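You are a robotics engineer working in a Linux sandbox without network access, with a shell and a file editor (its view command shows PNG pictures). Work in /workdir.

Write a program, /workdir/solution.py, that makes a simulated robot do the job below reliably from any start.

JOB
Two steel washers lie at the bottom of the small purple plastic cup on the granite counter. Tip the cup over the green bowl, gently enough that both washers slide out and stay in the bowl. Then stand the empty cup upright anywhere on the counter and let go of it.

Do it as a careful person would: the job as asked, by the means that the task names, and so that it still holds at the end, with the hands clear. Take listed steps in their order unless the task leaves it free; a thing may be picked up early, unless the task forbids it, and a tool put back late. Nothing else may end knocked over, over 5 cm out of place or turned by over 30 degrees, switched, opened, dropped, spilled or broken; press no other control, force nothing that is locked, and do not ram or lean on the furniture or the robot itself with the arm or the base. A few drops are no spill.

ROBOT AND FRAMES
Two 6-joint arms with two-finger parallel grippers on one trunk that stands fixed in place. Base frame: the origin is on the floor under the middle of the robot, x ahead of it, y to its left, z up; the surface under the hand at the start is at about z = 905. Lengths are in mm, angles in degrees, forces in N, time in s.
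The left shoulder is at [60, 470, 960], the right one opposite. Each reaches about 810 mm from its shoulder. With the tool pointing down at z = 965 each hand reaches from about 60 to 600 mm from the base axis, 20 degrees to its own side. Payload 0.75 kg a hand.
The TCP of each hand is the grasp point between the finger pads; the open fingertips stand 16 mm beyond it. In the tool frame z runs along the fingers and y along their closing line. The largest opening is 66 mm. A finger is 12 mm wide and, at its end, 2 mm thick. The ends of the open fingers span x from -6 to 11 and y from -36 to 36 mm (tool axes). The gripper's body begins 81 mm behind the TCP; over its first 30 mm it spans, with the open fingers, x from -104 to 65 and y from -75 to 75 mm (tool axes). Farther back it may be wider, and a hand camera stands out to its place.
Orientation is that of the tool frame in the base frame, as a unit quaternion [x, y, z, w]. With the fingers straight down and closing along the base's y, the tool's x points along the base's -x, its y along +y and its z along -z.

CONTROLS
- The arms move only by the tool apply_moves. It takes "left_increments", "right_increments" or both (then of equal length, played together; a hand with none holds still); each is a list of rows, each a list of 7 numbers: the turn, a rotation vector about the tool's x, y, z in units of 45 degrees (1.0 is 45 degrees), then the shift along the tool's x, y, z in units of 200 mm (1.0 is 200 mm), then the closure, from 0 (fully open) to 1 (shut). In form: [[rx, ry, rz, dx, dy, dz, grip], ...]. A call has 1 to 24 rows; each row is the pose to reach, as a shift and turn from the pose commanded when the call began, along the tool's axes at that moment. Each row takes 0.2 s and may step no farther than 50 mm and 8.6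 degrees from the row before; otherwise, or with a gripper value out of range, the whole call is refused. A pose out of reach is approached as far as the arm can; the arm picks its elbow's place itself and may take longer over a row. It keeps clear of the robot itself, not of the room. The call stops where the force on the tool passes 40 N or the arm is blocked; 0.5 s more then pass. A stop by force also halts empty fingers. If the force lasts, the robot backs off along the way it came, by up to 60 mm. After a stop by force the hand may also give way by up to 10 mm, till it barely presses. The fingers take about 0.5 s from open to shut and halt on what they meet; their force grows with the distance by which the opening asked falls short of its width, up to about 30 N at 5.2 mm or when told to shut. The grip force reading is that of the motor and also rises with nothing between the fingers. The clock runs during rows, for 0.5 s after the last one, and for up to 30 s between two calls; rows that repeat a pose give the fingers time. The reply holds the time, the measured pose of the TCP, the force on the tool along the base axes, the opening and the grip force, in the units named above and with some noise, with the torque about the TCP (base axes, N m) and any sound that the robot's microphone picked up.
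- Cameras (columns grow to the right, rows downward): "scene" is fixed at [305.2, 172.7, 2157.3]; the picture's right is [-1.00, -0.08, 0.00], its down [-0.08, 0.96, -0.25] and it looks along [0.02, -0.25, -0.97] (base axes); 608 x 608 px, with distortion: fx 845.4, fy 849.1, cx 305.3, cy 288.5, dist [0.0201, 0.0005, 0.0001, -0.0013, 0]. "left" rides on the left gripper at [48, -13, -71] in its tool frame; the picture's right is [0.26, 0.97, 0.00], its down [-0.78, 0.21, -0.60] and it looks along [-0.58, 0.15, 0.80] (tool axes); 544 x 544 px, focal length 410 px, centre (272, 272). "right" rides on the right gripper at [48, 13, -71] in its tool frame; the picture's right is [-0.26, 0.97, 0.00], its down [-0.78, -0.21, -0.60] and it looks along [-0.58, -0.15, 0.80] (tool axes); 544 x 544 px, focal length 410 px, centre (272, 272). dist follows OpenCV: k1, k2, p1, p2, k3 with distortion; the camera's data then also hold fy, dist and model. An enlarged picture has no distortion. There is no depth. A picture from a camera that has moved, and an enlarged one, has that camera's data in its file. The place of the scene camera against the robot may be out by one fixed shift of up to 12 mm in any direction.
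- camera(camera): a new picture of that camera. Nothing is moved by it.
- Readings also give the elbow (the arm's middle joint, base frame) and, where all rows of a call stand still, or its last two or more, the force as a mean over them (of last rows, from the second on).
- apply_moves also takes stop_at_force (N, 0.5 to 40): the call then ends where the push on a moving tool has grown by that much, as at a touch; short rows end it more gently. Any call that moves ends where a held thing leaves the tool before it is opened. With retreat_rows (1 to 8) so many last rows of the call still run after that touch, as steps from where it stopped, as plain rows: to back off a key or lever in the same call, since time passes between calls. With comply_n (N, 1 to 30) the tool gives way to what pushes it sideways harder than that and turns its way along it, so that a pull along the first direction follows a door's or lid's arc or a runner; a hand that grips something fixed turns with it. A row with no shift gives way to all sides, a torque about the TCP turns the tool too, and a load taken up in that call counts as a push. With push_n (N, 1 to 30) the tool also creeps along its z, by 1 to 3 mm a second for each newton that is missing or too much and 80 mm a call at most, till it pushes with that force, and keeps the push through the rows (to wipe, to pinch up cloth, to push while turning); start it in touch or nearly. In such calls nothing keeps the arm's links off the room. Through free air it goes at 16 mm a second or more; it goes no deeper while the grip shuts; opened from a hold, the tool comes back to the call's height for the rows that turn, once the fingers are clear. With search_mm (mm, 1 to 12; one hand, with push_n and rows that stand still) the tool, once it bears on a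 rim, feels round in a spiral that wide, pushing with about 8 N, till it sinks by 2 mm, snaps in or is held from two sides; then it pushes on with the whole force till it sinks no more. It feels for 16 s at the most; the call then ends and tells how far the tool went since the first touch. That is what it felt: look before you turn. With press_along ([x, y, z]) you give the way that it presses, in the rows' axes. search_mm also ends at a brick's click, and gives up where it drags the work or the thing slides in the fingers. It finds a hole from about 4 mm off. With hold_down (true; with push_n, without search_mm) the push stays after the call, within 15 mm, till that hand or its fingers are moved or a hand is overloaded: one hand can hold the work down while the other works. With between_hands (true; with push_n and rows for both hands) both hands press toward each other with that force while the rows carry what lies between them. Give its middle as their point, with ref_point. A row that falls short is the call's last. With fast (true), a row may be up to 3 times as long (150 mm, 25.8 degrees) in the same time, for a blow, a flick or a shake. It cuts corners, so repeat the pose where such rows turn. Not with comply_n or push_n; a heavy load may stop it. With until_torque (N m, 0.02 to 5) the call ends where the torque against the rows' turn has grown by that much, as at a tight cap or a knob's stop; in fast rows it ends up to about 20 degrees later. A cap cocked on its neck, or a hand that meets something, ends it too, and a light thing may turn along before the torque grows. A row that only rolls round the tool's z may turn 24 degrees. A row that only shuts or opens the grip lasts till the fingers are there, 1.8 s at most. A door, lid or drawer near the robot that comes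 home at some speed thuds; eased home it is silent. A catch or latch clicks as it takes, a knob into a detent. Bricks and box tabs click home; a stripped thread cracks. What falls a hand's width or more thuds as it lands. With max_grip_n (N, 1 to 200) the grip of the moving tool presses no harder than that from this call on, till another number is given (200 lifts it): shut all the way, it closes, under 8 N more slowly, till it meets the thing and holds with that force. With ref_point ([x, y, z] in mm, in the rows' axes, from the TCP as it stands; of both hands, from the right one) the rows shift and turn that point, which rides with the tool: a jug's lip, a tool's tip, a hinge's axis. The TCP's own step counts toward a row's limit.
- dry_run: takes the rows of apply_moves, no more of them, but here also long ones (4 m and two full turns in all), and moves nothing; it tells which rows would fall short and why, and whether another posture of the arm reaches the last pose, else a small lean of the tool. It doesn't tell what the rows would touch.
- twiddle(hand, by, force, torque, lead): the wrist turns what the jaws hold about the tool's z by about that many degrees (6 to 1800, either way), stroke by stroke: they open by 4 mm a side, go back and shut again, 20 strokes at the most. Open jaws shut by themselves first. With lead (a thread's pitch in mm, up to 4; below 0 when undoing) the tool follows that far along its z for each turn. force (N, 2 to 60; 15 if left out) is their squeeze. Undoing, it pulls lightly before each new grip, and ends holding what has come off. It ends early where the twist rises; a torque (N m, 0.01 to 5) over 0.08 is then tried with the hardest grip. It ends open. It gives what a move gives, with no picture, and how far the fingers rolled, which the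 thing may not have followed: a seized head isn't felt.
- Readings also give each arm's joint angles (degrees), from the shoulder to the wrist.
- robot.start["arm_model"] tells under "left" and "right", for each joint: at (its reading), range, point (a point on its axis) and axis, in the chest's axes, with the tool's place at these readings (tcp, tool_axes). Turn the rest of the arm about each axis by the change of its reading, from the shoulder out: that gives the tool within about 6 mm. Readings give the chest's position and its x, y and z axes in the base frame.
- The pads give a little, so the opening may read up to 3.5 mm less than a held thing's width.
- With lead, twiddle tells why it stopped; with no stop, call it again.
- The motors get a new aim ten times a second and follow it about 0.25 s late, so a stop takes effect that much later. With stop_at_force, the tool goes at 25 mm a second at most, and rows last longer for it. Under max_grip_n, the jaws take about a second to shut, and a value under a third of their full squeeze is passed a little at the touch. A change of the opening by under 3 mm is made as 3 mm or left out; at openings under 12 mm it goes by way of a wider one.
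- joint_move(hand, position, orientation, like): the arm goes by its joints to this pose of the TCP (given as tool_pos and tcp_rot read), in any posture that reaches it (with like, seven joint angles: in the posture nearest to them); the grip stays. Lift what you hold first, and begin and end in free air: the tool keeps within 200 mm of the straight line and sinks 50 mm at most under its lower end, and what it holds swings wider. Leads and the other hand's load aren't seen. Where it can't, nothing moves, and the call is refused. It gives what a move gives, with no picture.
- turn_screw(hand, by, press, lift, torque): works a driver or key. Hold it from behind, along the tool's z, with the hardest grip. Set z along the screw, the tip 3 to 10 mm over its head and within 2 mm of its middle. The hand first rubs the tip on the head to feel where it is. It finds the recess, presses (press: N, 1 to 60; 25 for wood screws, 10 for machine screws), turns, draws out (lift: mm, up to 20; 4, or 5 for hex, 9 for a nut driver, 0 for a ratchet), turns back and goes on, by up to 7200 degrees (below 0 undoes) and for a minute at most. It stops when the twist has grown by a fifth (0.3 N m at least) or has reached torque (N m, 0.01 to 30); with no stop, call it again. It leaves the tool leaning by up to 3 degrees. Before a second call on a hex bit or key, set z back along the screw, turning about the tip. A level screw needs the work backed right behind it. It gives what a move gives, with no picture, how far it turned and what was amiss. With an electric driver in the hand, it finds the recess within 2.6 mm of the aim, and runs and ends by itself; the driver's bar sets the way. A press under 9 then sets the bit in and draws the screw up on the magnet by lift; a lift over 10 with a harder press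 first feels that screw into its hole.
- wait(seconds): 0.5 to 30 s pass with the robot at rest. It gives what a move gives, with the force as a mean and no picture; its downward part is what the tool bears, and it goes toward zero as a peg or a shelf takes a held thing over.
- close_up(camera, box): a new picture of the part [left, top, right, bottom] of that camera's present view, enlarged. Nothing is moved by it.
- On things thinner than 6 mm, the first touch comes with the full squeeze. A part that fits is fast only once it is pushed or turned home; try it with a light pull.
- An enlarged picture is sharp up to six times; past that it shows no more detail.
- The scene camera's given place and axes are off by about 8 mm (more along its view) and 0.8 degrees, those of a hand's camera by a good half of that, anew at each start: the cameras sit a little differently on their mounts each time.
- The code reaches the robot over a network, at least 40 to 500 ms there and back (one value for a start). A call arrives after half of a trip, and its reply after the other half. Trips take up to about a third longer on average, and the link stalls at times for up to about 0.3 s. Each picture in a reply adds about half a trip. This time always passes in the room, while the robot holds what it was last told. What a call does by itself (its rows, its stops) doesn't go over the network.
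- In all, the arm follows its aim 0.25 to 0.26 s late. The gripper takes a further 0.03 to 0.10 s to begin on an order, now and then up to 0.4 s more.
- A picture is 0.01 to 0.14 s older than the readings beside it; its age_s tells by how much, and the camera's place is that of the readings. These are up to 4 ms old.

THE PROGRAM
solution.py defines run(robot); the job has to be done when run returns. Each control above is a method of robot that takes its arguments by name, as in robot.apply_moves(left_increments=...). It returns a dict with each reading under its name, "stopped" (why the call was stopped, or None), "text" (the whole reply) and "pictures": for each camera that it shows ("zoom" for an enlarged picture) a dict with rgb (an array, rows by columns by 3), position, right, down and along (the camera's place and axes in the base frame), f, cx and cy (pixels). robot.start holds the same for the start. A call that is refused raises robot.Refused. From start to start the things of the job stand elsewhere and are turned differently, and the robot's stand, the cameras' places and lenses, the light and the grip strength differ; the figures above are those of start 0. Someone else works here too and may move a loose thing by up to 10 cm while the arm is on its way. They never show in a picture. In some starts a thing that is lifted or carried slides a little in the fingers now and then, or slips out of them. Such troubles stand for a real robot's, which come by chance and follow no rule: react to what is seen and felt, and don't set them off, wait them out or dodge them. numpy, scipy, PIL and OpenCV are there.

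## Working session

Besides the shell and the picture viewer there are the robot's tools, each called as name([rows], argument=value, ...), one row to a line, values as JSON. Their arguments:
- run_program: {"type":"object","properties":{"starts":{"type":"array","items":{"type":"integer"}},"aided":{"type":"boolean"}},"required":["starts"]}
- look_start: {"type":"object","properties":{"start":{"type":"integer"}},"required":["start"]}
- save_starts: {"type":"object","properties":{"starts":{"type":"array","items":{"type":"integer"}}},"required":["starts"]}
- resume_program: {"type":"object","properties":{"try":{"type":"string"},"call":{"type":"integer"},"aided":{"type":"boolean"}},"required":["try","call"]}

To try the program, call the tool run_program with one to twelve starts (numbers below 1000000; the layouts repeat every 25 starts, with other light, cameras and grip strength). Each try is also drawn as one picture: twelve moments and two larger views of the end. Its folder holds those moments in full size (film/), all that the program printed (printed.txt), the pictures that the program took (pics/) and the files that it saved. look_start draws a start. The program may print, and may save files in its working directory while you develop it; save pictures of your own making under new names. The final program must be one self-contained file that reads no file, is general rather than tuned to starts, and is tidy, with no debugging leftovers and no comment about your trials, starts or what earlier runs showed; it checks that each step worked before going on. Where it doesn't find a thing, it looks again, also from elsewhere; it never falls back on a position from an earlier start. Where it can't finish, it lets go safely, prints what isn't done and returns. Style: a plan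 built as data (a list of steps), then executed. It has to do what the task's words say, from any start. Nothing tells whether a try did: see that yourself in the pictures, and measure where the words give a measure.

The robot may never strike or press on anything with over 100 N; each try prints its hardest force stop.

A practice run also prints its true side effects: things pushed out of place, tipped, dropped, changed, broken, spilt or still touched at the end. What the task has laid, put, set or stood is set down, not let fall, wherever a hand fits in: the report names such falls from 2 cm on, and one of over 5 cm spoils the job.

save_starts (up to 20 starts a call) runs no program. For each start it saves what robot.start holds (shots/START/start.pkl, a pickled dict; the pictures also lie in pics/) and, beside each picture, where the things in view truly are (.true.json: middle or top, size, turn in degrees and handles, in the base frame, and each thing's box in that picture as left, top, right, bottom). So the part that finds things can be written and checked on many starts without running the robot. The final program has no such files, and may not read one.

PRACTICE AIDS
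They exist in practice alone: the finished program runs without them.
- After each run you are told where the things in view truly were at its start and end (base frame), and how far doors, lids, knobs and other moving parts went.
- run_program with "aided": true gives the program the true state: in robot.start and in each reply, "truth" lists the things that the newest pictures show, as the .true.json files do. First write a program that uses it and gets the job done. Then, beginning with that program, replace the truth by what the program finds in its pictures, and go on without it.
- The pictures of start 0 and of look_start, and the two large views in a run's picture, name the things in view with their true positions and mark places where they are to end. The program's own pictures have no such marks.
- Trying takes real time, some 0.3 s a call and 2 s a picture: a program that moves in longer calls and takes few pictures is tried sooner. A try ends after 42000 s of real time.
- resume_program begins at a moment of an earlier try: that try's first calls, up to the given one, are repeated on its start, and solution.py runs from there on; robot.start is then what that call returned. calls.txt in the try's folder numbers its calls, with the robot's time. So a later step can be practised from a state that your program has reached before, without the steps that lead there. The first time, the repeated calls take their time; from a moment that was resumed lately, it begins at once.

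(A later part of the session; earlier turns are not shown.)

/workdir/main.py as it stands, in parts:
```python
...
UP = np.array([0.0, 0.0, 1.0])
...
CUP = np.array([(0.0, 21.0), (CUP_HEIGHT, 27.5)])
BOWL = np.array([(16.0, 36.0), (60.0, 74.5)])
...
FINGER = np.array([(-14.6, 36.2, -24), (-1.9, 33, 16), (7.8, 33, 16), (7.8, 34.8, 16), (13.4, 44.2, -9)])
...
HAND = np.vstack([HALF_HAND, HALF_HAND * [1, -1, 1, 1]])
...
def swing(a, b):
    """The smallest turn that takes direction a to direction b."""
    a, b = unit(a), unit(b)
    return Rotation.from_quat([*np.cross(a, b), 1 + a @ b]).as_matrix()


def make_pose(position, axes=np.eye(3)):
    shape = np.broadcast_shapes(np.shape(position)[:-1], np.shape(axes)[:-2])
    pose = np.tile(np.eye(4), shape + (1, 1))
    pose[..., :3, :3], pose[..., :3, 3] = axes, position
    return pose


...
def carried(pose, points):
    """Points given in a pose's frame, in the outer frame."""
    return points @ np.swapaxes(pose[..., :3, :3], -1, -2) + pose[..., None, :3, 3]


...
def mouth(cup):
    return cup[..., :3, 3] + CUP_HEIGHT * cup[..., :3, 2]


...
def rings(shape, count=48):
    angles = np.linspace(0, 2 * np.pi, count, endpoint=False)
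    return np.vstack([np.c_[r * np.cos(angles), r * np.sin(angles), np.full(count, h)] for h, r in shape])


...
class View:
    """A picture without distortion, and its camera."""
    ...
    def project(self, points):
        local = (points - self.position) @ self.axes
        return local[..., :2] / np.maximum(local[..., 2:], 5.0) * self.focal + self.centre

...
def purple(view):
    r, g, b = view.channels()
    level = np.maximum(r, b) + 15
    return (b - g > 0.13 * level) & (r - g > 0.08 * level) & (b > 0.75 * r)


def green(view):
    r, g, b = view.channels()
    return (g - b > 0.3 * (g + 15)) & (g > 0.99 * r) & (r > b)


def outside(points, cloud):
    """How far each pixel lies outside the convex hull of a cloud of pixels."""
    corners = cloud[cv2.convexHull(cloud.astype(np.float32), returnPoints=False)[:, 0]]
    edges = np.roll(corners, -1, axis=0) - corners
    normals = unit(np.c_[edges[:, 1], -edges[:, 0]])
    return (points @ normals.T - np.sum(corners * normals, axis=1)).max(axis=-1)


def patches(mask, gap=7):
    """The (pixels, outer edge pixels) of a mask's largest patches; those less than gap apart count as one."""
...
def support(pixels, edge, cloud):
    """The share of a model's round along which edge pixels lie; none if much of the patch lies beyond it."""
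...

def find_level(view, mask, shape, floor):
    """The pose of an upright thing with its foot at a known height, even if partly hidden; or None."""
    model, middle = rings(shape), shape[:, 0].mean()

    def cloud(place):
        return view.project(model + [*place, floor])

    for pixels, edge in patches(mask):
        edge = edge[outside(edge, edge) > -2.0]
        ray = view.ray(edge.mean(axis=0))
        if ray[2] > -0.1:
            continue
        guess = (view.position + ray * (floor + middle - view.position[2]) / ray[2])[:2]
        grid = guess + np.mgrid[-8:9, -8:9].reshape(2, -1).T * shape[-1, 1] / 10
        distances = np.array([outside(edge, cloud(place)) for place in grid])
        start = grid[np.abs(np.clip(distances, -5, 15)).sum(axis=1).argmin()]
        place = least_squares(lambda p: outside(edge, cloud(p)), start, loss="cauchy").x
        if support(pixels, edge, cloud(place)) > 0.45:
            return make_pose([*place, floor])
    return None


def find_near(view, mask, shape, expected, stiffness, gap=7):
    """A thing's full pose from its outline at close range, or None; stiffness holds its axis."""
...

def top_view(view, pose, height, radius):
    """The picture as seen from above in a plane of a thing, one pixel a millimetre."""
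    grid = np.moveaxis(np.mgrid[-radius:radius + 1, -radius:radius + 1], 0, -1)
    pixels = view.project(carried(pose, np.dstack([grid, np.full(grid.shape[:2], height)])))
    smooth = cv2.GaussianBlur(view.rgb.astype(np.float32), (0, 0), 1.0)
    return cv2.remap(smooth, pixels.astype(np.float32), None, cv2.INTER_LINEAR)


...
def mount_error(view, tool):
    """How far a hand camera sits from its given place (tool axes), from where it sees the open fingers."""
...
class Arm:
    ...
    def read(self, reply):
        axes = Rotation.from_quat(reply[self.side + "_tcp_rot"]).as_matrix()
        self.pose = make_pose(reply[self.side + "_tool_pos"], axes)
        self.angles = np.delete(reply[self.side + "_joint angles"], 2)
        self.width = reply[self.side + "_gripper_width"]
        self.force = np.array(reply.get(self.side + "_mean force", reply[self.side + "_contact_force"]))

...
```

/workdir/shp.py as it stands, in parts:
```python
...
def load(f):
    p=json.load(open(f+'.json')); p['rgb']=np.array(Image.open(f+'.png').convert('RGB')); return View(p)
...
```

View /workdir/pics/b.png

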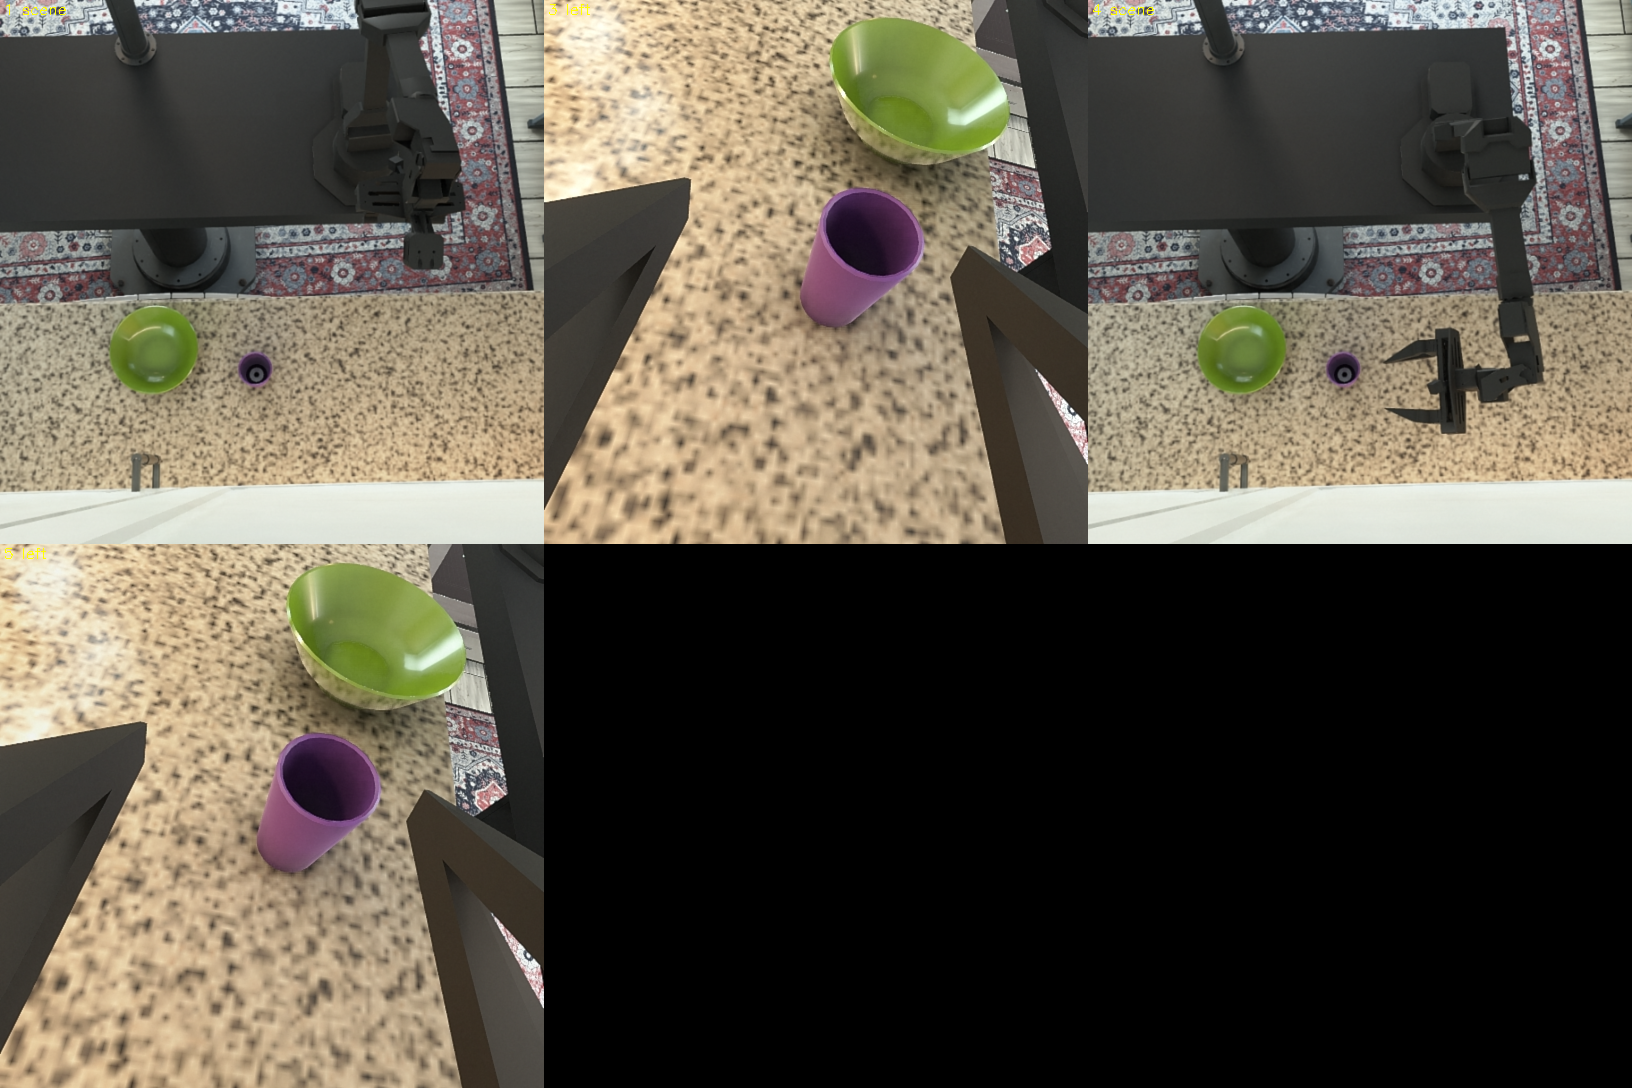

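View /workdir/pics/a.png

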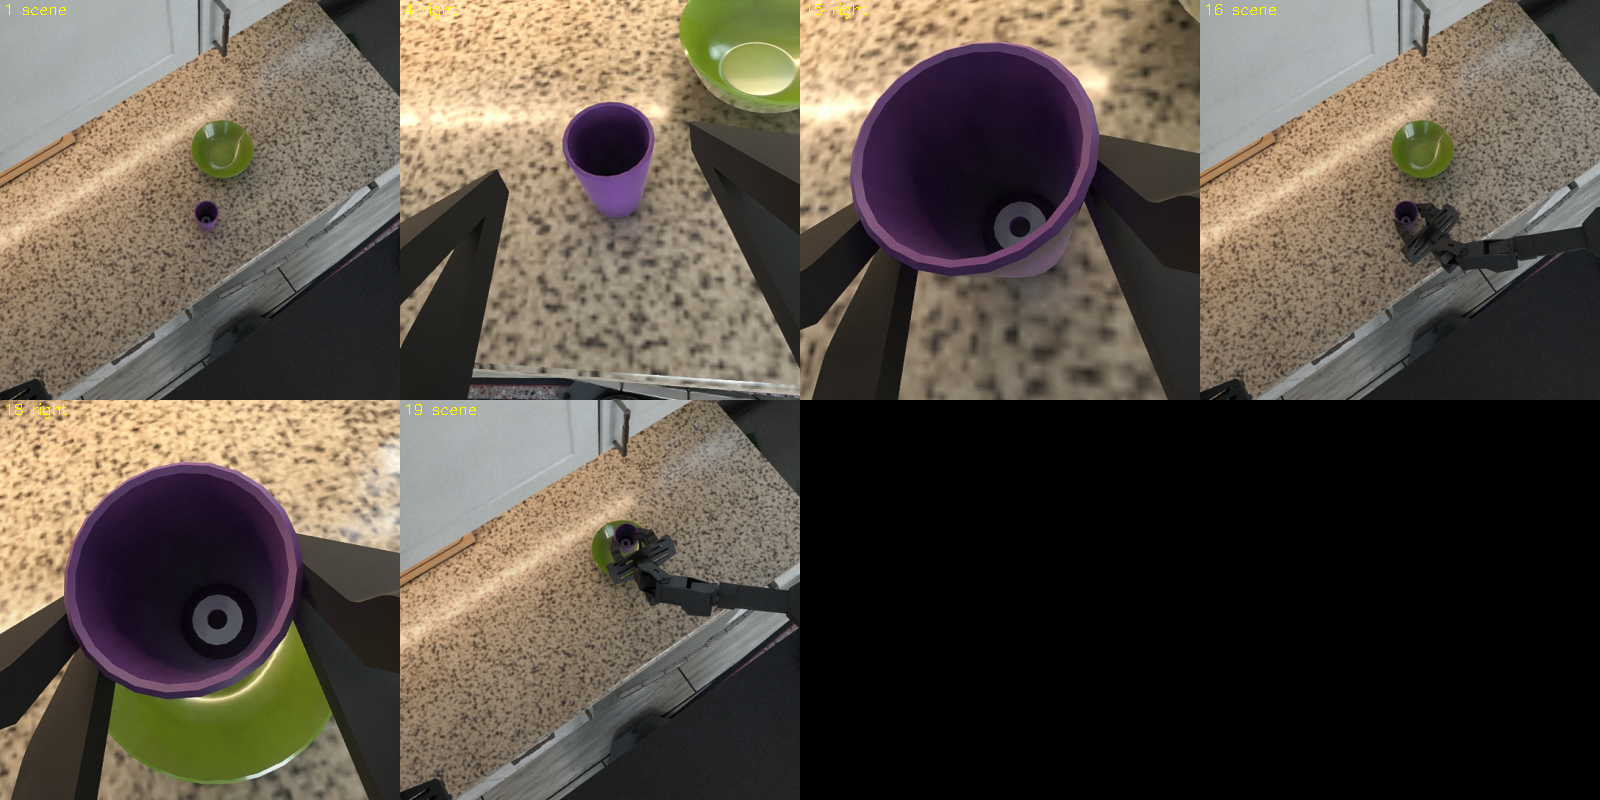

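```bash
cd /workdir && cat > e1.py <<'E'
import sys,re,glob,numpy as np
np.set_printoptions(precision=0,suppress=True,linewidth=200)
for d in sys.argv[1:]:
    print(d); t=None;c=None; step=''
    for l in open(d+'/out.txt'):
        if l.startswith('=='): step=l[3:].strip()[:12]
        m=re.search(r't\[([-\d,]+)\]',l)
        if m: t=np.array(m.group(1).split(','),float)
        m=re.search(r'c\[([-\d,]+)\]',l)
        if m: c=np.array(m.group(1).split(','),float)
        f=[float(x) for x in re.findall(r'-?\d+\.?\d*',l)]
        if l.startswith('plan'): print('  ',l.strip()[:60])
        if l.startswith('held [') and step.startswith(('grip','carry','tip')): print(f'   {step:12} mouth',np.array(f[:3]),'ax',np.array(f[3:6]),'err',np.array(f[6:9])-t[:3],'tilt',f[9],t[3])
        if l.startswith('bowl (a'): print('   bowl err',np.array(f[:3])-c[:3]+[0,0,30],f[3:5])
        if l.startswith('cup [') and step.startswith('go'): print('   first cup err',np.array(f[:3])-t[:3]-[0,0,42.5],f[3:5])
E
python3 e1.py runs/007_start{2,3,6,7,11,12,13,14,15,16,18}
```

```text
runs/007_start2
   plan 5.3 left (2.834039486549102, 33.0) []
   first cup err [4. 0. 6.] [-1.4, -3.5]
   grip the cup mouth [ 24.   0. -15.] ax [ 48.   0. -31.] err [ 2. -3.  5.] tilt 3.9 0.0
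   carry the cu mouth [ 24.   0. -16.] ax [ 48.  -0. -31.] err [-1.  0. -1.] tilt 0.6 4.0
   bowl err [ 6.  5. -5.] [-3.0, 0.0]
   tip the cup  mouth [ 24.   0. -16.] ax [ 48.   0. -31.] err [-2. -1. -2.] tilt 63.9 68.0
   tip the cup  mouth [ 24.  -0. -15.] ax [ 48.  -0. -30.] err [-2. -2. -1.] tilt 115.5 115.0
   tip the cup  mouth [ 24.  -0. -16.] ax [ 48.  -0. -31.] err [-0. -0. -1.] tilt 0.3 4.0
runs/007_start3
   plan 1.5 left (-95.63192807112611, 33.0) []
   first cup err [-2.  1. -4.] [1.2, 1.5]
   grip the cup mouth [ 23.   1. -14.] ax [ 49.  -0. -30.] err [-1. -0. -1.] tilt 0.4 0.0
   carry the cu mouth [  9.  -0. -18.] ax [ 39.  -1. -42.] err [-1.  1. -4.] tilt 15.8 18.0
   bowl err [-1.  2. -8.] [0.7, -0.1]
   tip the cup  mouth [  8.  -0. -18.] ax [ 40.  -3. -41.] err [ 2.  3. -5.] tilt 62.2 64.0
   tip the cup  mouth [  8.   0. -18.] ax [ 39.  -0. -42.] err [-2. -2. -1.] tilt 113.1 112.0
   tip the cup  mouth [  8.   0. -19.] ax [ 38.  -1. -42.] err [ 0.  3. -4.] tilt 0.8 3.0
runs/007_start6
   plan 0.4 right (21.491655593839432, 33.0) []
   first cup err [  5. -11.  -9.] [2.2, 2.1]
   grip the cup mouth [ 24.   0. -14.] ax [ 48.  -0. -31.] err [  7. -11.  -5.] tilt 2.0 0.0
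   carry the cu mouth [ 24.  -0. -14.] ax [ 48.  -0. -31.] err [  2. -11.  -6.] tilt 0.4 2.0
   bowl err [-49.  20. -44.] [32.3, -19.5]
   tip the cup  mouth [ 25.   0. -14.] ax [ 48.  -0. -32.] err [  3. -11.  -7.] tilt 63.3 66.0
   tip the cup  mouth [ 26.  -1. -14.] ax [ 48.  -0. -31.] err [  2. -11.  -7.] tilt 114.0 116.0
   tip the cup  mouth [ 24.   0. -14.] ax [ 48.  -0. -31.] err [  3. -10.  -7.] tilt 0.1 3.0
runs/007_start7
   plan 0.9 right (19.928796970143296, 33.0) []
   first cup err [-3. -6. -9.] [3.4, -1.9]
   grip the cup mouth [ 24.   0. -15.] ax [ 48.  -0. -31.] err [ 1. -9. -3.] tilt 3.6 0.0
   carry the cu mouth [ 24.  -0. -15.] ax [ 48.   0. -31.] err [ -5. -10. -10.] tilt 0.6 4.0
   bowl err [-28.   6. -44.] [-1.7, -0.7]
   tip the cup  mouth [ 24.   1. -14.] ax [ 48.   0. -31.] err [ -3. -10.  -9.] tilt 62.8 63.0
   tip the cup  mouth [ 26.   0. -15.] ax [ 48.  -0. -31.] err [ -3. -12.  -9.] tilt 113.9 118.0
   tip the cup  mouth [ 24.   0. -15.] ax [ 48.  -0. -31.] err [ -5. -10.  -9.] tilt 0.3 4.0
runs/007_start11
   plan 0.3 right (8.200465566829635, 33.0) []
   first cup err [-5.  2. -7.] [3.0, -5.3]
   grip the cup mouth [ 25.   1. -15.] ax [ 48.   0. -32.] err [-3. -2. -3.] tilt 6.3 0.0
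   carry the cu mouth [ 18.   2. -16.] ax [ 44.   1. -36.] err [-3. -1. -3.] tilt 5.5 10.0
   bowl err [-13.  26. -64.] [0.5, -2.5]
   carry the cu mouth [ 18.   1. -16.] ax [ 44.   1. -37.] err [-3.  0. -2.] tilt 6.7 0.0
   carry the cu mouth [ 19.   1. -16.] ax [ 44.   1. -36.] err [-4. -0. -3.] tilt 6.1 0.0
   plan 0.3 right (6.557759235085555, 33.0) []
   first cup err [-4.  2. -6.] [2.8, -5.3]
   grip the cup mouth [ 26.  -0. -15.] ax [ 48.  -0. -31.] err [-3. -3. -3.] tilt 5.9 0.0
   carry the cu mouth [ 17.  -0. -15.] ax [ 42.  -1. -38.] err [-3. -1. -3.] tilt 8.8 13.0
   bowl err [-12.  25. -62.] [0.7, -2.5]
   tip the cup  mouth [ 18.   1. -15.] ax [ 42.  -0. -39.] err [-2. -1. -2.] tilt 62.5 58.0
   tip the cup  mouth [ 19.  -1. -16.] ax [ 43.   0. -38.] err [-5. -5. -6.] tilt 113.4 113.0
   tip the cup  mouth [ 16.   1. -19.] ax [ 41.   0. -40.] err [-2.  0. -1.] tilt 2.6 7.0
runs/007_start12
   plan 1.9 right (39.910469319130215, 33.0) []
   first cup err [-9. 12.  4.] [-2.5, -1.6]
   grip the cup mouth [ 21.   0. -15.] ax [ 48.  -1. -31.] err [-13.  11.   2.] tilt 3.1 0.0
   carry the cu mouth [ 17.   0. -15.] ax [ 48.  -0. -32.] err [-10.  14.   4.] tilt 1.8 0.0
   tip the cup  mouth [ 17.   2. -16.] ax [ 45.  -1. -35.] err [-11.  15.   2.] tilt 60.1 60.0
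   tip the cup  mouth [ 20.   1. -16.] ax [ 46.   0. -34.] err [-12.  17.   4.] tilt 111.2 107.0
   tip the cup  mouth [ 18.   0. -18.] ax [ 44.  -0. -36.] err [-8. 14.  5.] tilt 5.6 4.0
runs/007_start13
   plan 0.4 left (-106.93598831372356, 33.0) []
   first cup err [ 3. -1. -8.] [0.8, 0.1]
   grip the cup mouth [ 27.   0. -17.] ax [ 49.  -0. -30.] err [-1.  0. -5.] tilt 2.6 0.0
   carry the cu mouth [ 27.   1. -17.] ax [ 49.  -0. -30.] err [-2. -1.  1.] tilt 0.7 2.0
   bowl err [-14.  42. -87.] [0.0, 0.1]
   tip the cup  mouth [ 27.  -0. -17.] ax [ 49.  -0. -30.] err [-1. -0.  1.] tilt 64.9 62.0
   tip the cup  mouth [ 26.   0. -17.] ax [ 49.  -0. -30.] err [-0. -2.  3.] tilt 116.6 116.0
   tip the cup  mouth [ 27.   1. -17.] ax [ 49.  -0. -30.] err [-2. -1.  2.] tilt 0.4 2.0
runs/007_start14
   plan 0.3 right (-6.050968046615139, 33.0) []
   first cup err [3. 3. 1.] [-1.2, -1.4]
   grip the cup mouth [ 24.  -1. -13.] ax [ 48.   0. -31.] err [0. 4. 0.] tilt 2.4 0.0
   carry the cu mouth [ 24.  -1. -14.] ax [ 48.   0. -32.] err [-0.  4.  1.] tilt 0.1 2.0
   bowl err [-75.  24. -39.] [46.0, -9.0]
   tip the cup  mouth [ 25.   0. -13.] ax [ 48.   0. -32.] err [0. 3. 1.] tilt 63.0 61.0
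   tip the cup  mouth [ 26.  -1. -14.] ax [ 48.  -0. -31.] err [-1.  3.  1.] tilt 113.7 112.0
   tip the cup  mouth [ 24.  -0. -13.] ax [ 48.  -0. -32.] err [0. 4. 1.] tilt 0.3 2.0
runs/007_start15
   plan 0.8 left (7.27914320555054, 33.0) [array([415.2,  85.3,
   first cup err [-3. -1. -6.] [1.5, 2.3]
   grip the cup mouth [ 24.   0. -16.] ax [ 48.  -0. -31.] err [-3.  2. -2.] tilt 3.4 1.0
   plan 0.4 right (27.26503998135923, 33.0) []
   first cup err [ 7. -9. -6.] [1.7, 1.3]
   grip the cup mouth [ 23.   1. -16.] ax [ 48.   0. -31.] err [ 6. -8. -1.] tilt 2.0 0.0
   carry the cu mouth [ 24.   1. -15.] ax [ 48.   1. -31.] err [ 4. -8. -2.] tilt 0.6 3.0
   bowl err [-45.  -3. -98.] [-0.0, -0.3]
   tip the cup  mouth [ 24.   1. -15.] ax [ 48.   1. -32.] err [ 4. -8. -4.] tilt 63.7 65.0
   tip the cup  mouth [ 24.  -1. -18.] ax [ 49.  -0. -30.] err [ 3. -8. -3.] tilt 115.5 115.0
   tip the cup  mouth [ 23.   1. -18.] ax [ 48.  -0. -31.] err [ 3. -8. -2.] tilt 0.7 2.0
runs/007_start16
   plan 0.4 right (8.103167427627483, 33.0) []
   first cup err [12. -7.  8.] [-2.0, 1.5]
   grip the cup mouth [ 24.   1. -15.] ax [ 48.  -0. -31.] err [ 9. -3.  7.] tilt 3.1 0.0
   carry the cu mouth [ 24.   2. -15.] ax [ 48.  -0. -31.] err [ 8. -4.  4.] tilt 0.4 3.0
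   bowl err [ 11. -14.   3.] [1.5, 11.1]
   tip the cup  mouth [ 25.   2. -15.] ax [ 48.  -0. -31.] err [ 7. -4.  3.] tilt 63.9 65.0
   tip the cup  mouth [ 26.  -0. -15.] ax [ 49.  -0. -30.] err [ 6. -1.  3.] tilt 115.7 112.0
   tip the cup  mouth [ 24.   2. -15.] ax [ 48.  -0. -31.] err [ 8. -4.  5.] tilt 0.5 3.0
runs/007_start18
   plan 0.4 left (-76.47216089140973, 33.0) []
   first cup err [ -2.   2. -16.] [-2.9, -1.8]
   grip the cup mouth [ 25.  -0. -14.] ax [ 48.   0. -31.] err [-7. -1. -7.] tilt 6.7 0.0
   carry the cu mouth [ 25.  -0. -14.] ax [ 49.  -0. -30.] err [-4. -3. -7.] tilt 1.1 6.0
   bowl err [ 9. -0. -9.] [-6.3, -0.4]
   tip the cup  mouth [ 24.  -1. -14.] ax [ 48.   0. -30.] err [-5. -5. -6.] tilt 64.7 59.0
   tip the cup  mouth [ 23.  -1. -14.] ax [ 48.   0. -31.] err [-9. -6. -7.] tilt 115.5 117.0
   tip the cup  mouth [ 25.   0. -14.] ax [ 49.  -0. -30.] err [-4. -4. -7.] tilt 0.5 7.0
```

```bash
cd /workdir && python3 f1.py runs/007_start9 | head -3 && python3 - <<'E'
import pickle,numpy as np,cv2
from main import *
np.set_printoptions(precision=1,suppress=True,linewidth=200)
log=pickle.load(open('runs/007_start9/log.pkl','rb'))
print(log[2][2]['text'])
p=log[3][2]['pictures']['left']; print({k:v for k,v in p.items() if k!='rgb'})
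r=log[2][2]; tool=make_pose(r['left_tool_pos'],Rotation.from_quat(r['left_tcp_rot']).as_matrix())
v=View(p); m=mount_error(v,tool); v.position+=tool[:3,:3]@m
cup=find_near(v,purple(v),CUP,make_pose([523,254,914.]),0.5); print(mouth(cup),cup[:3,2]*57.3)
bowl=find_near(v,green(v),BOWL,make_pose([480,80,914.]),0.5); print(bowl[:3,3],bowl[:3,2]*57.3)
im=v.rgb.copy()
for pose,sh in ((cup,CUP),(bowl,BOWL)):
    for x,y in v.project(carried(pose,rings(sh))).astype(int): cv2.circle(im,(int(x),int(y)),1,(255,0,0),-1)
for s in (1,-1):
    for x,y in v.project(carried(tool,FINGER*[1,s,1])).astype(int): cv2.circle(im,(int(x),int(y)),3,(0,255,255),-1)
s=View(log[4][2]['pictures']['scene']); im2=s.rgb.copy()
sc=find_level(s,purple(s),CUP,914.)[:3,3]-[500,248,914]
for k in (1,-1):
    for x,y in s.project(carried(tool,FINGER*[1,k,1])+sc).astype(int): cv2.circle(im2,(int(x),int(y)),1,(0,255,255),-1)
for x,y in s.project(carried(tool,HAND[:,:3])+sc).astype(int): cv2.circle(im2,(int(x),int(y)),1,(255,0,0),-1)
im2=cv2.resize(im2[300:560,250:550],(941,816),interpolation=cv2.INTER_CUBIC)
cv2.imwrite('pics/a.png',np.hstack([cv2.resize(im,(816,816)),im2])[...,::-1])
E
```

```text
3 left 0 [-19.7   1.9 -38.    1.   -7.6] [-19.9   1.6 -38.3   0.9  -7.7] [-19.7   1.8 -38.1   1.   -7.6] 0.12
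5 left 0 [-20.2   1.7 -38.7   0.9  -7.9] [-20.2   1.7 -38.7   0.9  -7.9] [-20.2   1.7 -38.7   0.9  -7.9] 0.08
7 left 0 [-13.   10.1 -49.3   1.9  -8.1] [-13.   10.1 -49.2   1.9  -8.1] [-13.   10.1 -49.2   1.9  -8.1] 0.08
clock: 4.8
left_tool_pos: [526.9, 315.2, 1064.9]
left_tcp_rot: [-0.597, 0.649, -0.318, -0.348]
left_contact_force: [-19.9, -0.9, -5.6]
left_moment: [0.12, 0.21, -0.33]
left_gripper_width: 66.0
left_gripper_force: 0.0
left_joint angles: [-1.3, 25.5, 0.0, 70.1, 55.9, 92.1, 82.0]
left_elbow: [243.0, 474.1, 1205.1]
right_tool_pos: [300.6, -469.6, 1158.7]
right_tcp_rot: [-0.002, 1.0, 0.001, -0.003]
right_contact_force: [-0.2, 0.8, -1.4]
right_moment: [-0.05, -0.28, -0.05]
right_gripper_width: 66.0
right_gripper_force: 0.1
right_joint angles: [0.1, -19.2, 0.0, 90.7, 0.1, 108.9, -0.2]
right_elbow: [16.9, -469.9, 1262.8]
left joints allow a turn about the tool's z of: [250.0, -90.0]
chest position: [-0.2, 0.1, 960.1]
chest axes: [[1.0, 0.0, 0.0], [0.0, 1.0, 0.0], [0.0, 0.0, 1.0]]
{'position': array([ 542.9,  346.4, 1144.7]), 'right': array([-1. , -0.1,  0.2]), 'down': array([-0.1,  0.9, -0.3]), 'along': array([-0.2, -0.3, -0.9]), 'f': 409.5, 'cx': 272.0, 'cy': 272.0, 'age_s': 0.074}
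[480.1 249.7 961.3] [ 0.9 -7.7 56.8]
[423.7  94.7 851.9] [ 0.3 -7.1 56.9]
```

View /workdir/pics/a.png

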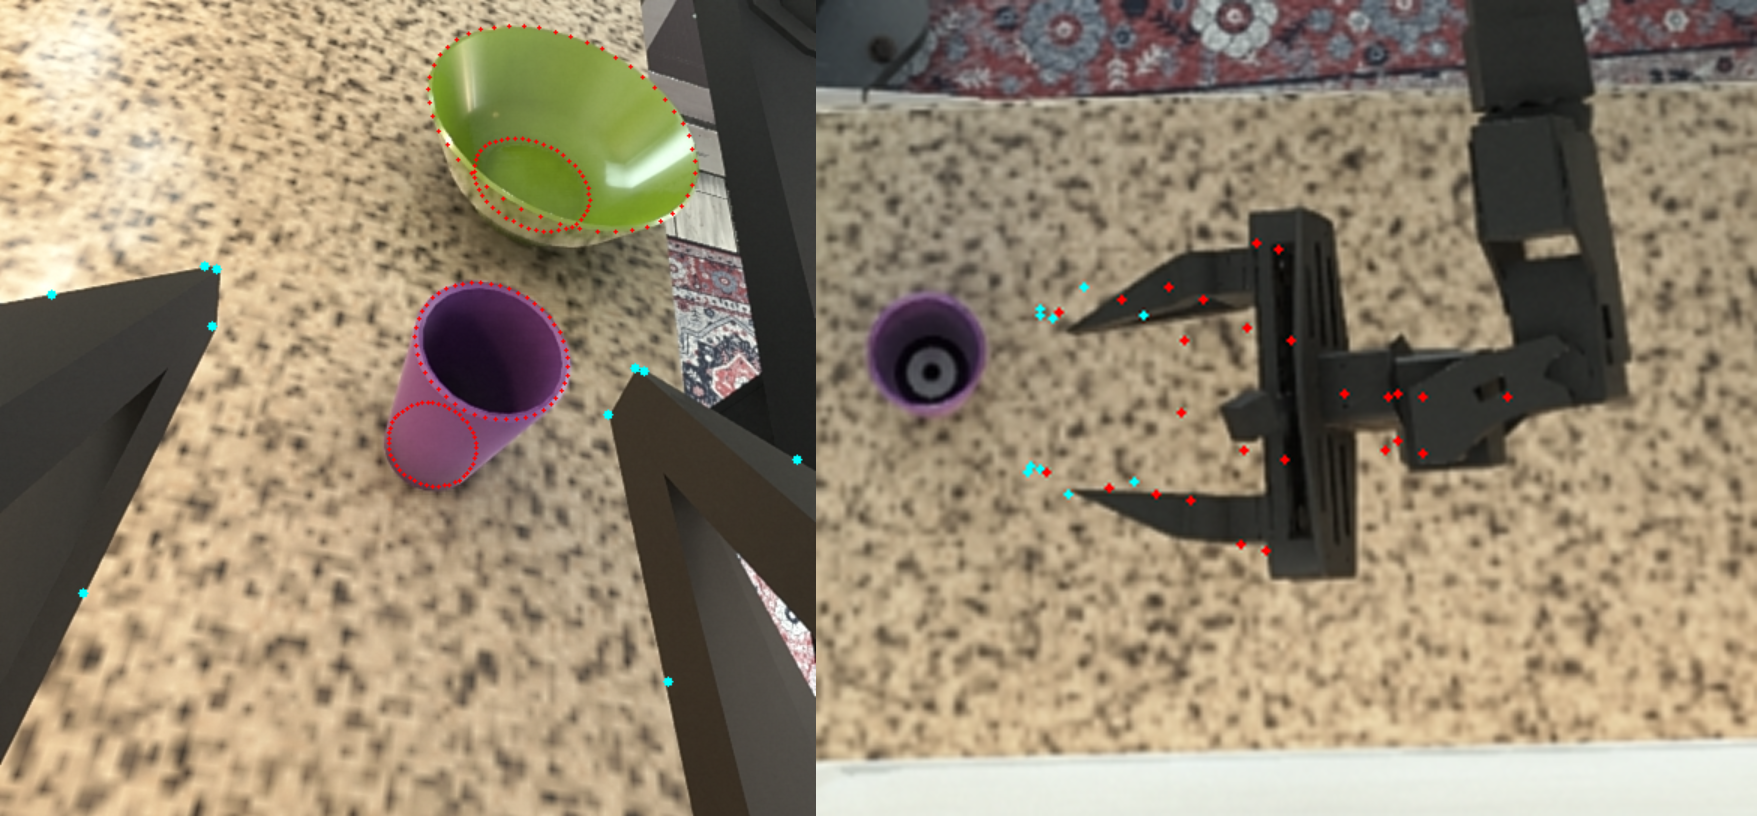

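```bash
cd /workdir && cat > lib.py <<'E'
import pickle,sys,glob,numpy as np,cv2
from main import *
np.set_printoptions(precision=1,suppress=True,linewidth=200)
def hand_views(d):
    log=pickle.load(open(d+'/log.pkl','rb')); mounts={}; last=log[0][2]
    for i,(n,kw,r) in enumerate(log):
        if n=='apply_moves': last=r
        if n!='camera' or kw['camera']=='scene': continue
        side=kw['camera']; v=View(r['pictures'][side])
        tool=make_pose(last[side+'_tool_pos'],Rotation.from_quat(last[side+'_tcp_rot']).as_matrix())
        if side not in mounts: mounts[side]=mount_error(v,tool)
        v.position+=tool[:3,:3]@mounts[side]
        yield i,v,tool,last[side+'_gripper_width'],r.get('truth',[]),last.get('truth',[])
def truth(ts,n):
    t=[t for t in ts if t['name'][:3]==n]
    return t[0] if t else None
def sheet(ims,cols,out='pics/a.png'):
    ims=list(ims)
    while len(ims)%cols: ims.append(ims[0]*0)
    cv2.imwrite(out,np.vstack([np.hstack(ims[i:i+cols]) for i in range(0,len(ims),cols)])[...,::-1])
E
cat > w1.py <<'E'
from lib import *
ims=[]
for d in sorted(glob.glob('runs/007_*')):
    vs=list(hand_views(d))
    if len(vs)<10: continue
    (_,vc,_,_,tc,_),(_,vb,_,_,tb,_)=vs[-2:]
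    cup=find_near(vc,purple(vc),CUP,make_pose(np.array(truth(tc,'toy')['centre'])-42.5*UP),0.5)
    c=np.array(truth(tb,'cer')['centre'])-30*UP
    bowl=find_near(vb,green(vb),BOWL,make_pose(c),0.5,gap=31)
    print(d,None if bowl is None else (bowl[:3,3]-c,bowl[:3,2]*57.3), cup[:3,3]-truth(tc,'toy')['centre']+42.5*UP,cup[:3,2]*57.3)
    im=vb.rgb.copy()
    if bowl is not None:
        for x,y in vb.project(carried(bowl,rings(BOWL))).astype(int): cv2.circle(im,(int(x),int(y)),3,(255,0,0),-1)
    else: bowl=make_pose(c)
    ims+=[cv2.resize(x,(200,200),interpolation=cv2.INTER_AREA) for x in (vc.rgb,(top_view(vc,cup,6,22)*2).clip(0,255).astype(np.uint8),im,top_view(vb,bowl,18,50).astype(np.uint8))]
sheet(ims,8)
E
python3 w1.py
```

```text
runs/007_start11 (array([-2.6, 12. , -4.7]), array([-0.4, -5.1, 57.1])) [-5.6 11.3 -4.1] [ 1.6 -5.3 57. ]
runs/007_start12 (array([-2.1, 13.3,  2.4]), array([-3.1,  0.4, 57.2])) [ 0.1 10.2  3.1] [-4.1 -0.5 57.2]
runs/007_start13 (array([ 2.6, -1.9, -0.8]), array([-2.7,  0.6, 57.2])) [ 3.4  4.  -1.8] [-2.3 -1.  57.2]
runs/007_start14 (array([ 4.2,  7.1, -1.3]), array([-2.4, -1.1, 57.2])) [5.3 6.2 0.1] [-2.4 -0.8 57.2]
runs/007_start15 (array([  1.2, -11.4,  -5.2]), array([-1.6,  2.7, 57.2])) [  3.8 -10.7  -2.8] [ 1.1  1.6 57.3]
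runs/007_start16 (array([ 13.2, -11.3,   0.8]), array([-3.3,  4.3, 57. ])) [13.9 -9.   4.4] [-1.9  1.5 57.2]
runs/007_start18 (array([ 12.2,   1.2, -10.3]), array([-8.5, -1.3, 56.7])) [ 8.1  5.  -9.3] [-5.7 -1.9 57. ]
runs/007_start2 (array([ 6.9,  5.6, -5.1]), array([-4.2, -1.2, 57.1])) [8.3 7.3 3.6] [-3.5 -2.7 57.1]
runs/007_start3 (array([ 2.1,  2.5, -7.4]), array([-3.6,  0.1, 57.2])) [ 0.   0.  -2.8] [-0.4 -0.5 57.3]
runs/007_start6 (array([ -1.7, -13.2,  -8.2]), array([ 1.5,  1.4, 57.3])) [  2.  -12.9  -5.6] [ 2.1  1.5 57.2]
runs/007_start7 (array([-11.9,  -5.8, -10. ]), array([ 2.7, -1.3, 57.2])) [-5.7 -3.3 -4.2] [ 2.9 -1.8 57.2]
```

View /workdir/pics/a.png

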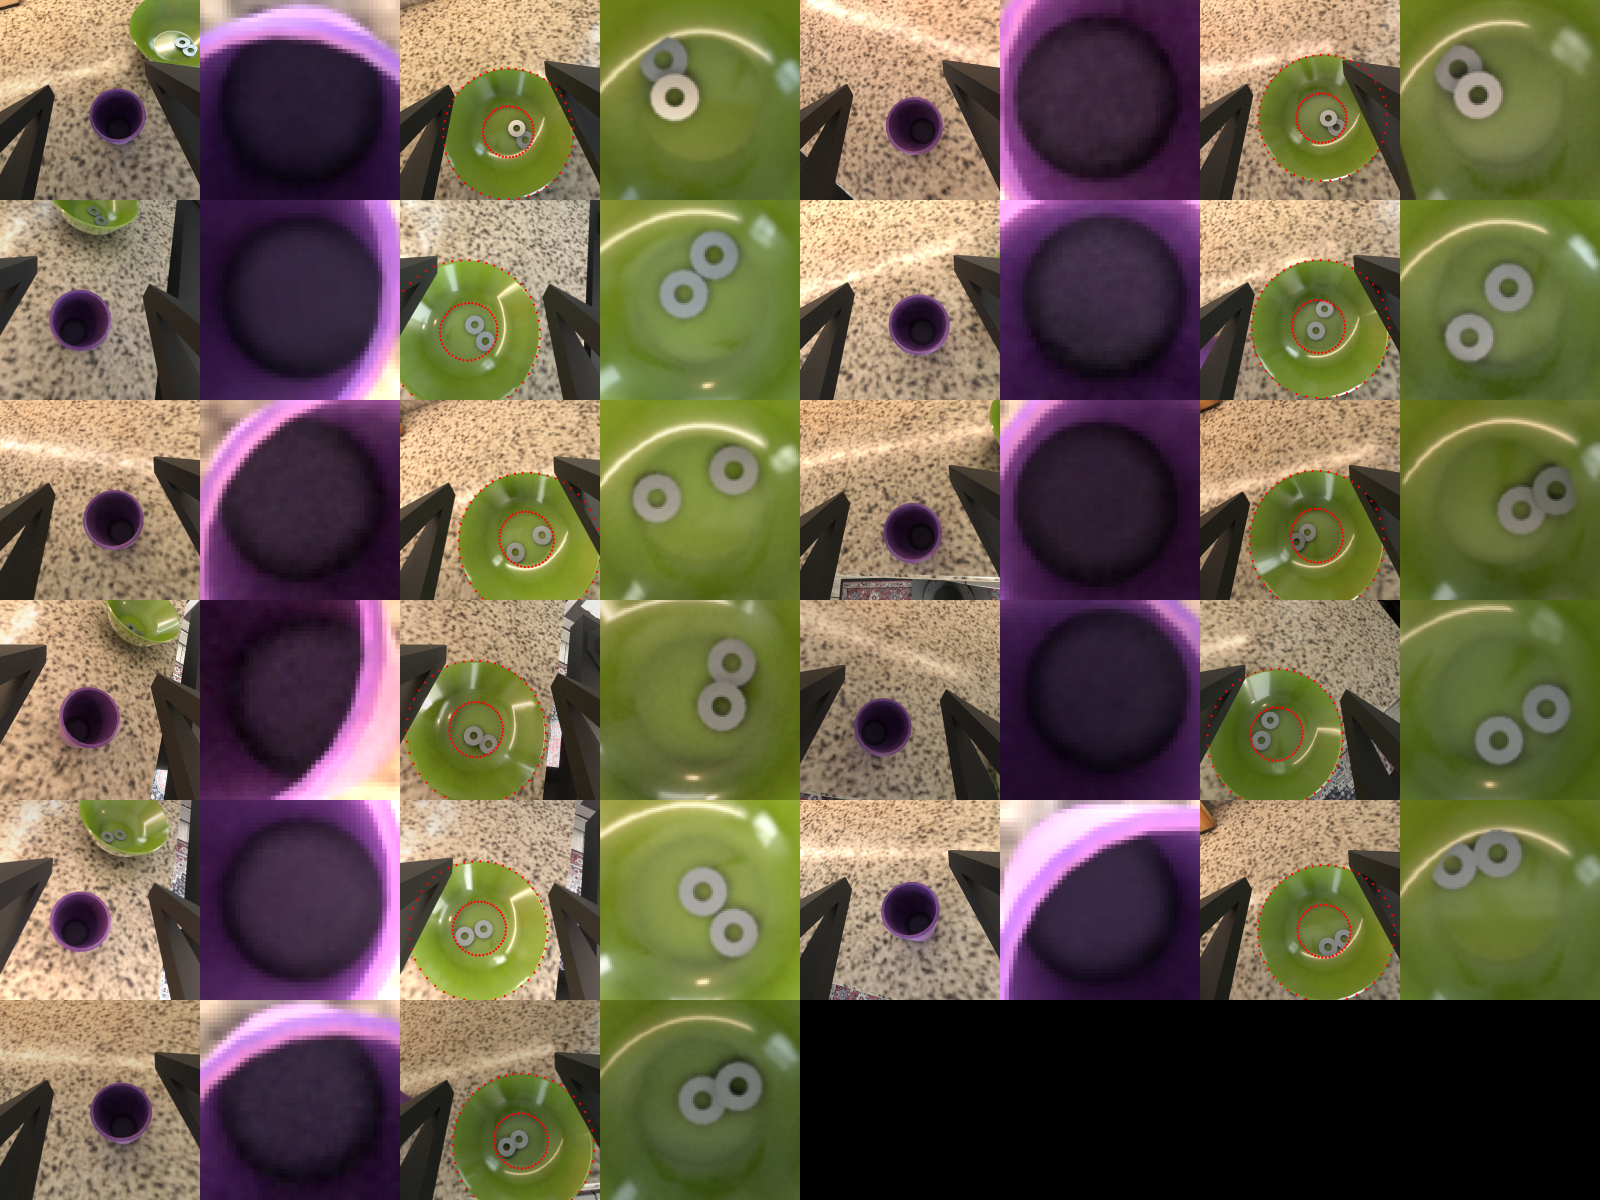

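```bash
cd /workdir && cat > w2.py <<'E'
from lib import *
def disc(radius,size): return np.hypot(*np.mgrid[-size:size+1,-size:size+1])<=radius
for d in sorted(glob.glob('runs/00[67]_*')):
    vs=list(hand_views(d)); out=[]
    for i,v,tool,w,ts,tl in vs:
        t=truth(ts,'toy')
        if not t or t['tilt']>10: continue
        c=np.array(t['centre'])
        cup=find_near(v,purple(v),CUP,make_pose(c-42.5*UP),0.5)
        if cup is None: continue
        cam=carried(np.linalg.inv(cup),v.position[None])[0]
        off=np.hypot(*cam[:2])*79/(cam[2]-6)   # shift of the mouth over the floor
        if off>17: continue
        g=top_view(v,cup,6,17)[...,1]
        ws=[x for x in ts+tl if x['name']=='washer' and np.linalg.norm(np.array(x['centre'])-c)<45]
        out.append(f"{'W' if ws else 'e'}{(np.percentile(g[disc(10,17)],65)+3)/(np.percentile(g[disc(17,17)],15)+3):.2f}({off:.0f})")
    print(d[5:],*out)
    if '007' in d and len(vs)>9:
        _,v,_,_,tb,_=vs[-1]; c=np.array(truth(tb,'cer')['centre'])-30*UP
        bowl=find_near(v,green(v),BOWL,make_pose(c),0.5,gap=31)
        r,g,b=cv2.split(top_view(v,bowl,18,42))
        print('     bowl',[round(cv2.morphologyEx(((b>k*g)&disc(42,42)).astype(np.uint8),cv2.MORPH_OPEN,disc(2,2).astype(np.uint8)).sum()/390,2) for k in (0.55,0.65,0.75,0.85)], np.percentile((b/g)[disc(40,42)],[25,50,75,93])*100)
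E
python3 w2.py
```

```text
006_start10
006_start17 W6.28(9) W6.57(9) W6.16(9) e1.44(9) e1.37(9) e1.36(10) e1.31(10) e1.47(8)
006_start4 W8.84(15) e1.55(17) e1.36(13) e1.38(13) e1.46(16)
006_start8 e1.86(17)
007_start11 W7.98(16) W8.09(15) W8.19(16) e1.44(12) e1.45(11) e1.47(12) e1.49(16)
     bowl [np.float64(3.09), np.float64(2.22), np.float64(1.83), np.float64(1.49)] [40.4 44.6 52.4 88. ]
007_start12 e1.38(16) e1.34(14) e1.37(15) e1.56(10)
     bowl [np.float64(7.32), np.float64(2.17), np.float64(1.78), np.float64(1.59)] [51.5 56.3 60.4 92.1]
007_start13 e1.59(13)
     bowl [np.float64(3.69), np.float64(2.34), np.float64(2.16), np.float64(1.95)] [49.6 52.  56.1 99.4]
007_start14 e1.63(8)
     bowl [np.float64(5.88), np.float64(2.42), np.float64(2.14), np.float64(1.92)] [50.2 54.2 59.8 95.5]
007_start15 e1.52(15)
     bowl [np.float64(3.35), np.float64(2.32), np.float64(1.98), np.float64(1.67)] [40.4 43.7 54.2 90.2]
007_start16 e1.56(10)
     bowl [np.float64(2.19), np.float64(1.95), np.float64(1.76), np.float64(1.46)] [41.2 45.2 51.5 89.2]
007_start18
     bowl [np.float64(2.63), np.float64(2.14), np.float64(1.98), np.float64(1.75)] [45.1 47.5 52.  91.1]
007_start2 e2.03(9)
     bowl [np.float64(3.9), np.float64(2.36), np.float64(2.17), np.float64(1.92)] [48.7 52.1 57.5 96.4]
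007_start3 e1.36(8) e1.35(8) e1.39(8) e1.52(12)
     bowl [np.float64(3.57), np.float64(2.36), np.float64(2.16), np.float64(1.92)] [48.7 50.6 56.4 96.8]
007_start6
     bowl [np.float64(4.08), np.float64(2.15), np.float64(1.79), np.float64(1.58)] [44.1 50.4 56.6 97. ]
007_start7 e1.49(16)
     bowl [np.float64(5.61), np.float64(2.25), np.float64(2.04), np.float64(1.88)] [51.  54.5 60.6 95.2]
007_start9
```

```bash
cd /workdir && python3 - <<'E'
s=open('main.py').read()
a=s.index("def find_level("); b=s.index("def top_view(")
new='''def find_level(view, mask, shape, plane, least=0.45, gap=7):
    """The pose of a thing that stands on a plane, if at least that share of its round shows; else None."""
    model, camera = rings(shape), (view.position - plane[:3, 3]) @ plane[:3, :3]

    def cloud(place):
        return view.project(carried(plane, model + [*place, 0]))

    for pixels, edge in patches(mask, gap):
        edge = edge[outside(edge, edge) > -2.0]
        ray = view.ray(edge.mean(axis=0)) @ plane[:3, :3]
        if ray[2] > -0.1:
            continue
        guess = (camera + ray * (shape[:, 0].mean() - camera[2]) / ray[2])[:2]
        grid = guess + np.mgrid[-11:12, -11:12].reshape(2, -1).T * shape[-1, 1] / 10
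        slack = max(5.0, np.ptp(cloud(guess), axis=0).min() / 25)
        distances = np.array([outside(edge, cloud(place)) for place in grid])
        start = grid[np.abs(np.clip(distances, -slack, 3 * slack)).sum(axis=1).argmin()]
        place = least_squares(lambda p: outside(edge, cloud(p)), start, loss="cauchy").x
        if support(pixels, edge, cloud(place)) > least:
            return plane @ make_pose([*place, 0])
    return None


def find_near(view, mask, shape, expected, stiffness=0.5):
    """A thing's full pose from its outline at close range, or None; stiffness holds its axis."""
    model, height = rings(shape), shape[-1, 0]

    def pose(values):
        axes = expected[:3, :3] @ Rotation.from_rotvec([*values[3:], 0], degrees=True).as_matrix()
        return make_pose(values[:3] - height * axes[:, 2], axes)

    def cloud(values):
        return view.project(carried(pose(values), model))

    def fit(edge, guess, measure):
        return least_squares(lambda v: np.r_[measure(edge, cloud(v)), np.repeat(stiffness * v[3:], 20) / 20],
                             guess, loss="cauchy", f_scale=1.5, max_nfev=40)

    start = np.r_[expected[:3, 3] + height * expected[:3, 2], 0, 0]
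    depth = (start[:3] - view.position) @ view.axes[:, 2]
    for pixels, edge in patches(mask, 15):
        hull = edge[outside(edge, edge) > -2.0]
        across = depth * (view.ray(hull.mean(axis=0)) - view.ray(cloud(start).mean(axis=0)))
        guesses = [start, *(fit(hull, guess, outside).x for guess in (start, start + np.r_[across, 0, 0]))]
        best = min((fit(edge, guess, misfit) for guess in guesses), key=lambda result: result.cost).x
        if support(pixels, edge, cloud(best)) > 0.3:
            return make_pose(pose(best)[:3, 3], swing(UP, pose(best)[:3, 2]))
    return None


'''
open('main.py','w').write(s[:a]+new+s[b:])
E
cat > w3.py <<'E'
from lib import *
import time
ims=[]
for d in sorted(glob.glob('runs/007_*')):
    vs=list(hand_views(d))
    if len(vs)<10: continue
    _,v,_,_,tb,_=vs[-1]; c=np.array(truth(tb,'cer')['centre'])-30*UP
    bowl=find_near(v,green(v),BOWL,make_pose(c))
    out=[]; k=0
    for i,v,tool,w,ts,tl in vs:
        t=truth(tl,'toy')
        if w>60 or not t or np.linalg.norm((t['centre']-c)[:2])>70 or t['tilt']>80: continue
        t0=time.time(); p=find_level(v,green(v),BOWL,bowl,0.12,301); dt=time.time()-t0
        out.append(f"{t['tilt']}:"+('None' if p is None else str((p-bowl)[:2,3])))
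        im=v.rgb.copy(); im[green(v)]//=2
        if p is not None:
            for x,y in v.project(carried(p,rings(BOWL))).astype(int): cv2.circle(im,(int(x),int(y)),4,(255,0,0),-1)
        ims.append(cv2.resize(im,(200,200),interpolation=cv2.INTER_AREA))
    print(d[5:],*out,round(dt,2))
sheet(ims,9)
E
python3 w3.py
```

```text
007_start11 10:[-0.1 -0.9] 13:[-0.  -0.8] 58:None 7:[0.8 1.8] 0.06
007_start12 0:[-0.7  0.6] 60:None 4:[ 1.1 -0.1] 0.05
007_start13 2:[-38.6  39.5] 62:None 2:[0.6 0.6] 0.05
007_start14 2:[-0.3 -0.5] 61:None 2:[ 0.1 -0.2] 0.05
007_start15 3:[0.9 0.3] 65:None 2:[ 0.5 -0. ] 0.05
007_start16 3:[0.  0.8] 65:None 3:[0.2 0. ] 0.05
007_start18 6:[-1.8 -0.6] 59:None 7:[ 0.4 -0.3] 0.05
007_start2 4:[0.3 0.1] 68:None 4:[0.1 0.2] 0.05
007_start3 18:[-0.3 -0.3] 64:None 3:[1.1 2.7] 0.05
007_start6 2:[0.1 0.2] 66:None 3:[-0.4 -0. ] 0.04
007_start7 4:[ 0.3 -0.5] 63:None 4:[-0.3 -0.1] 0.05
```

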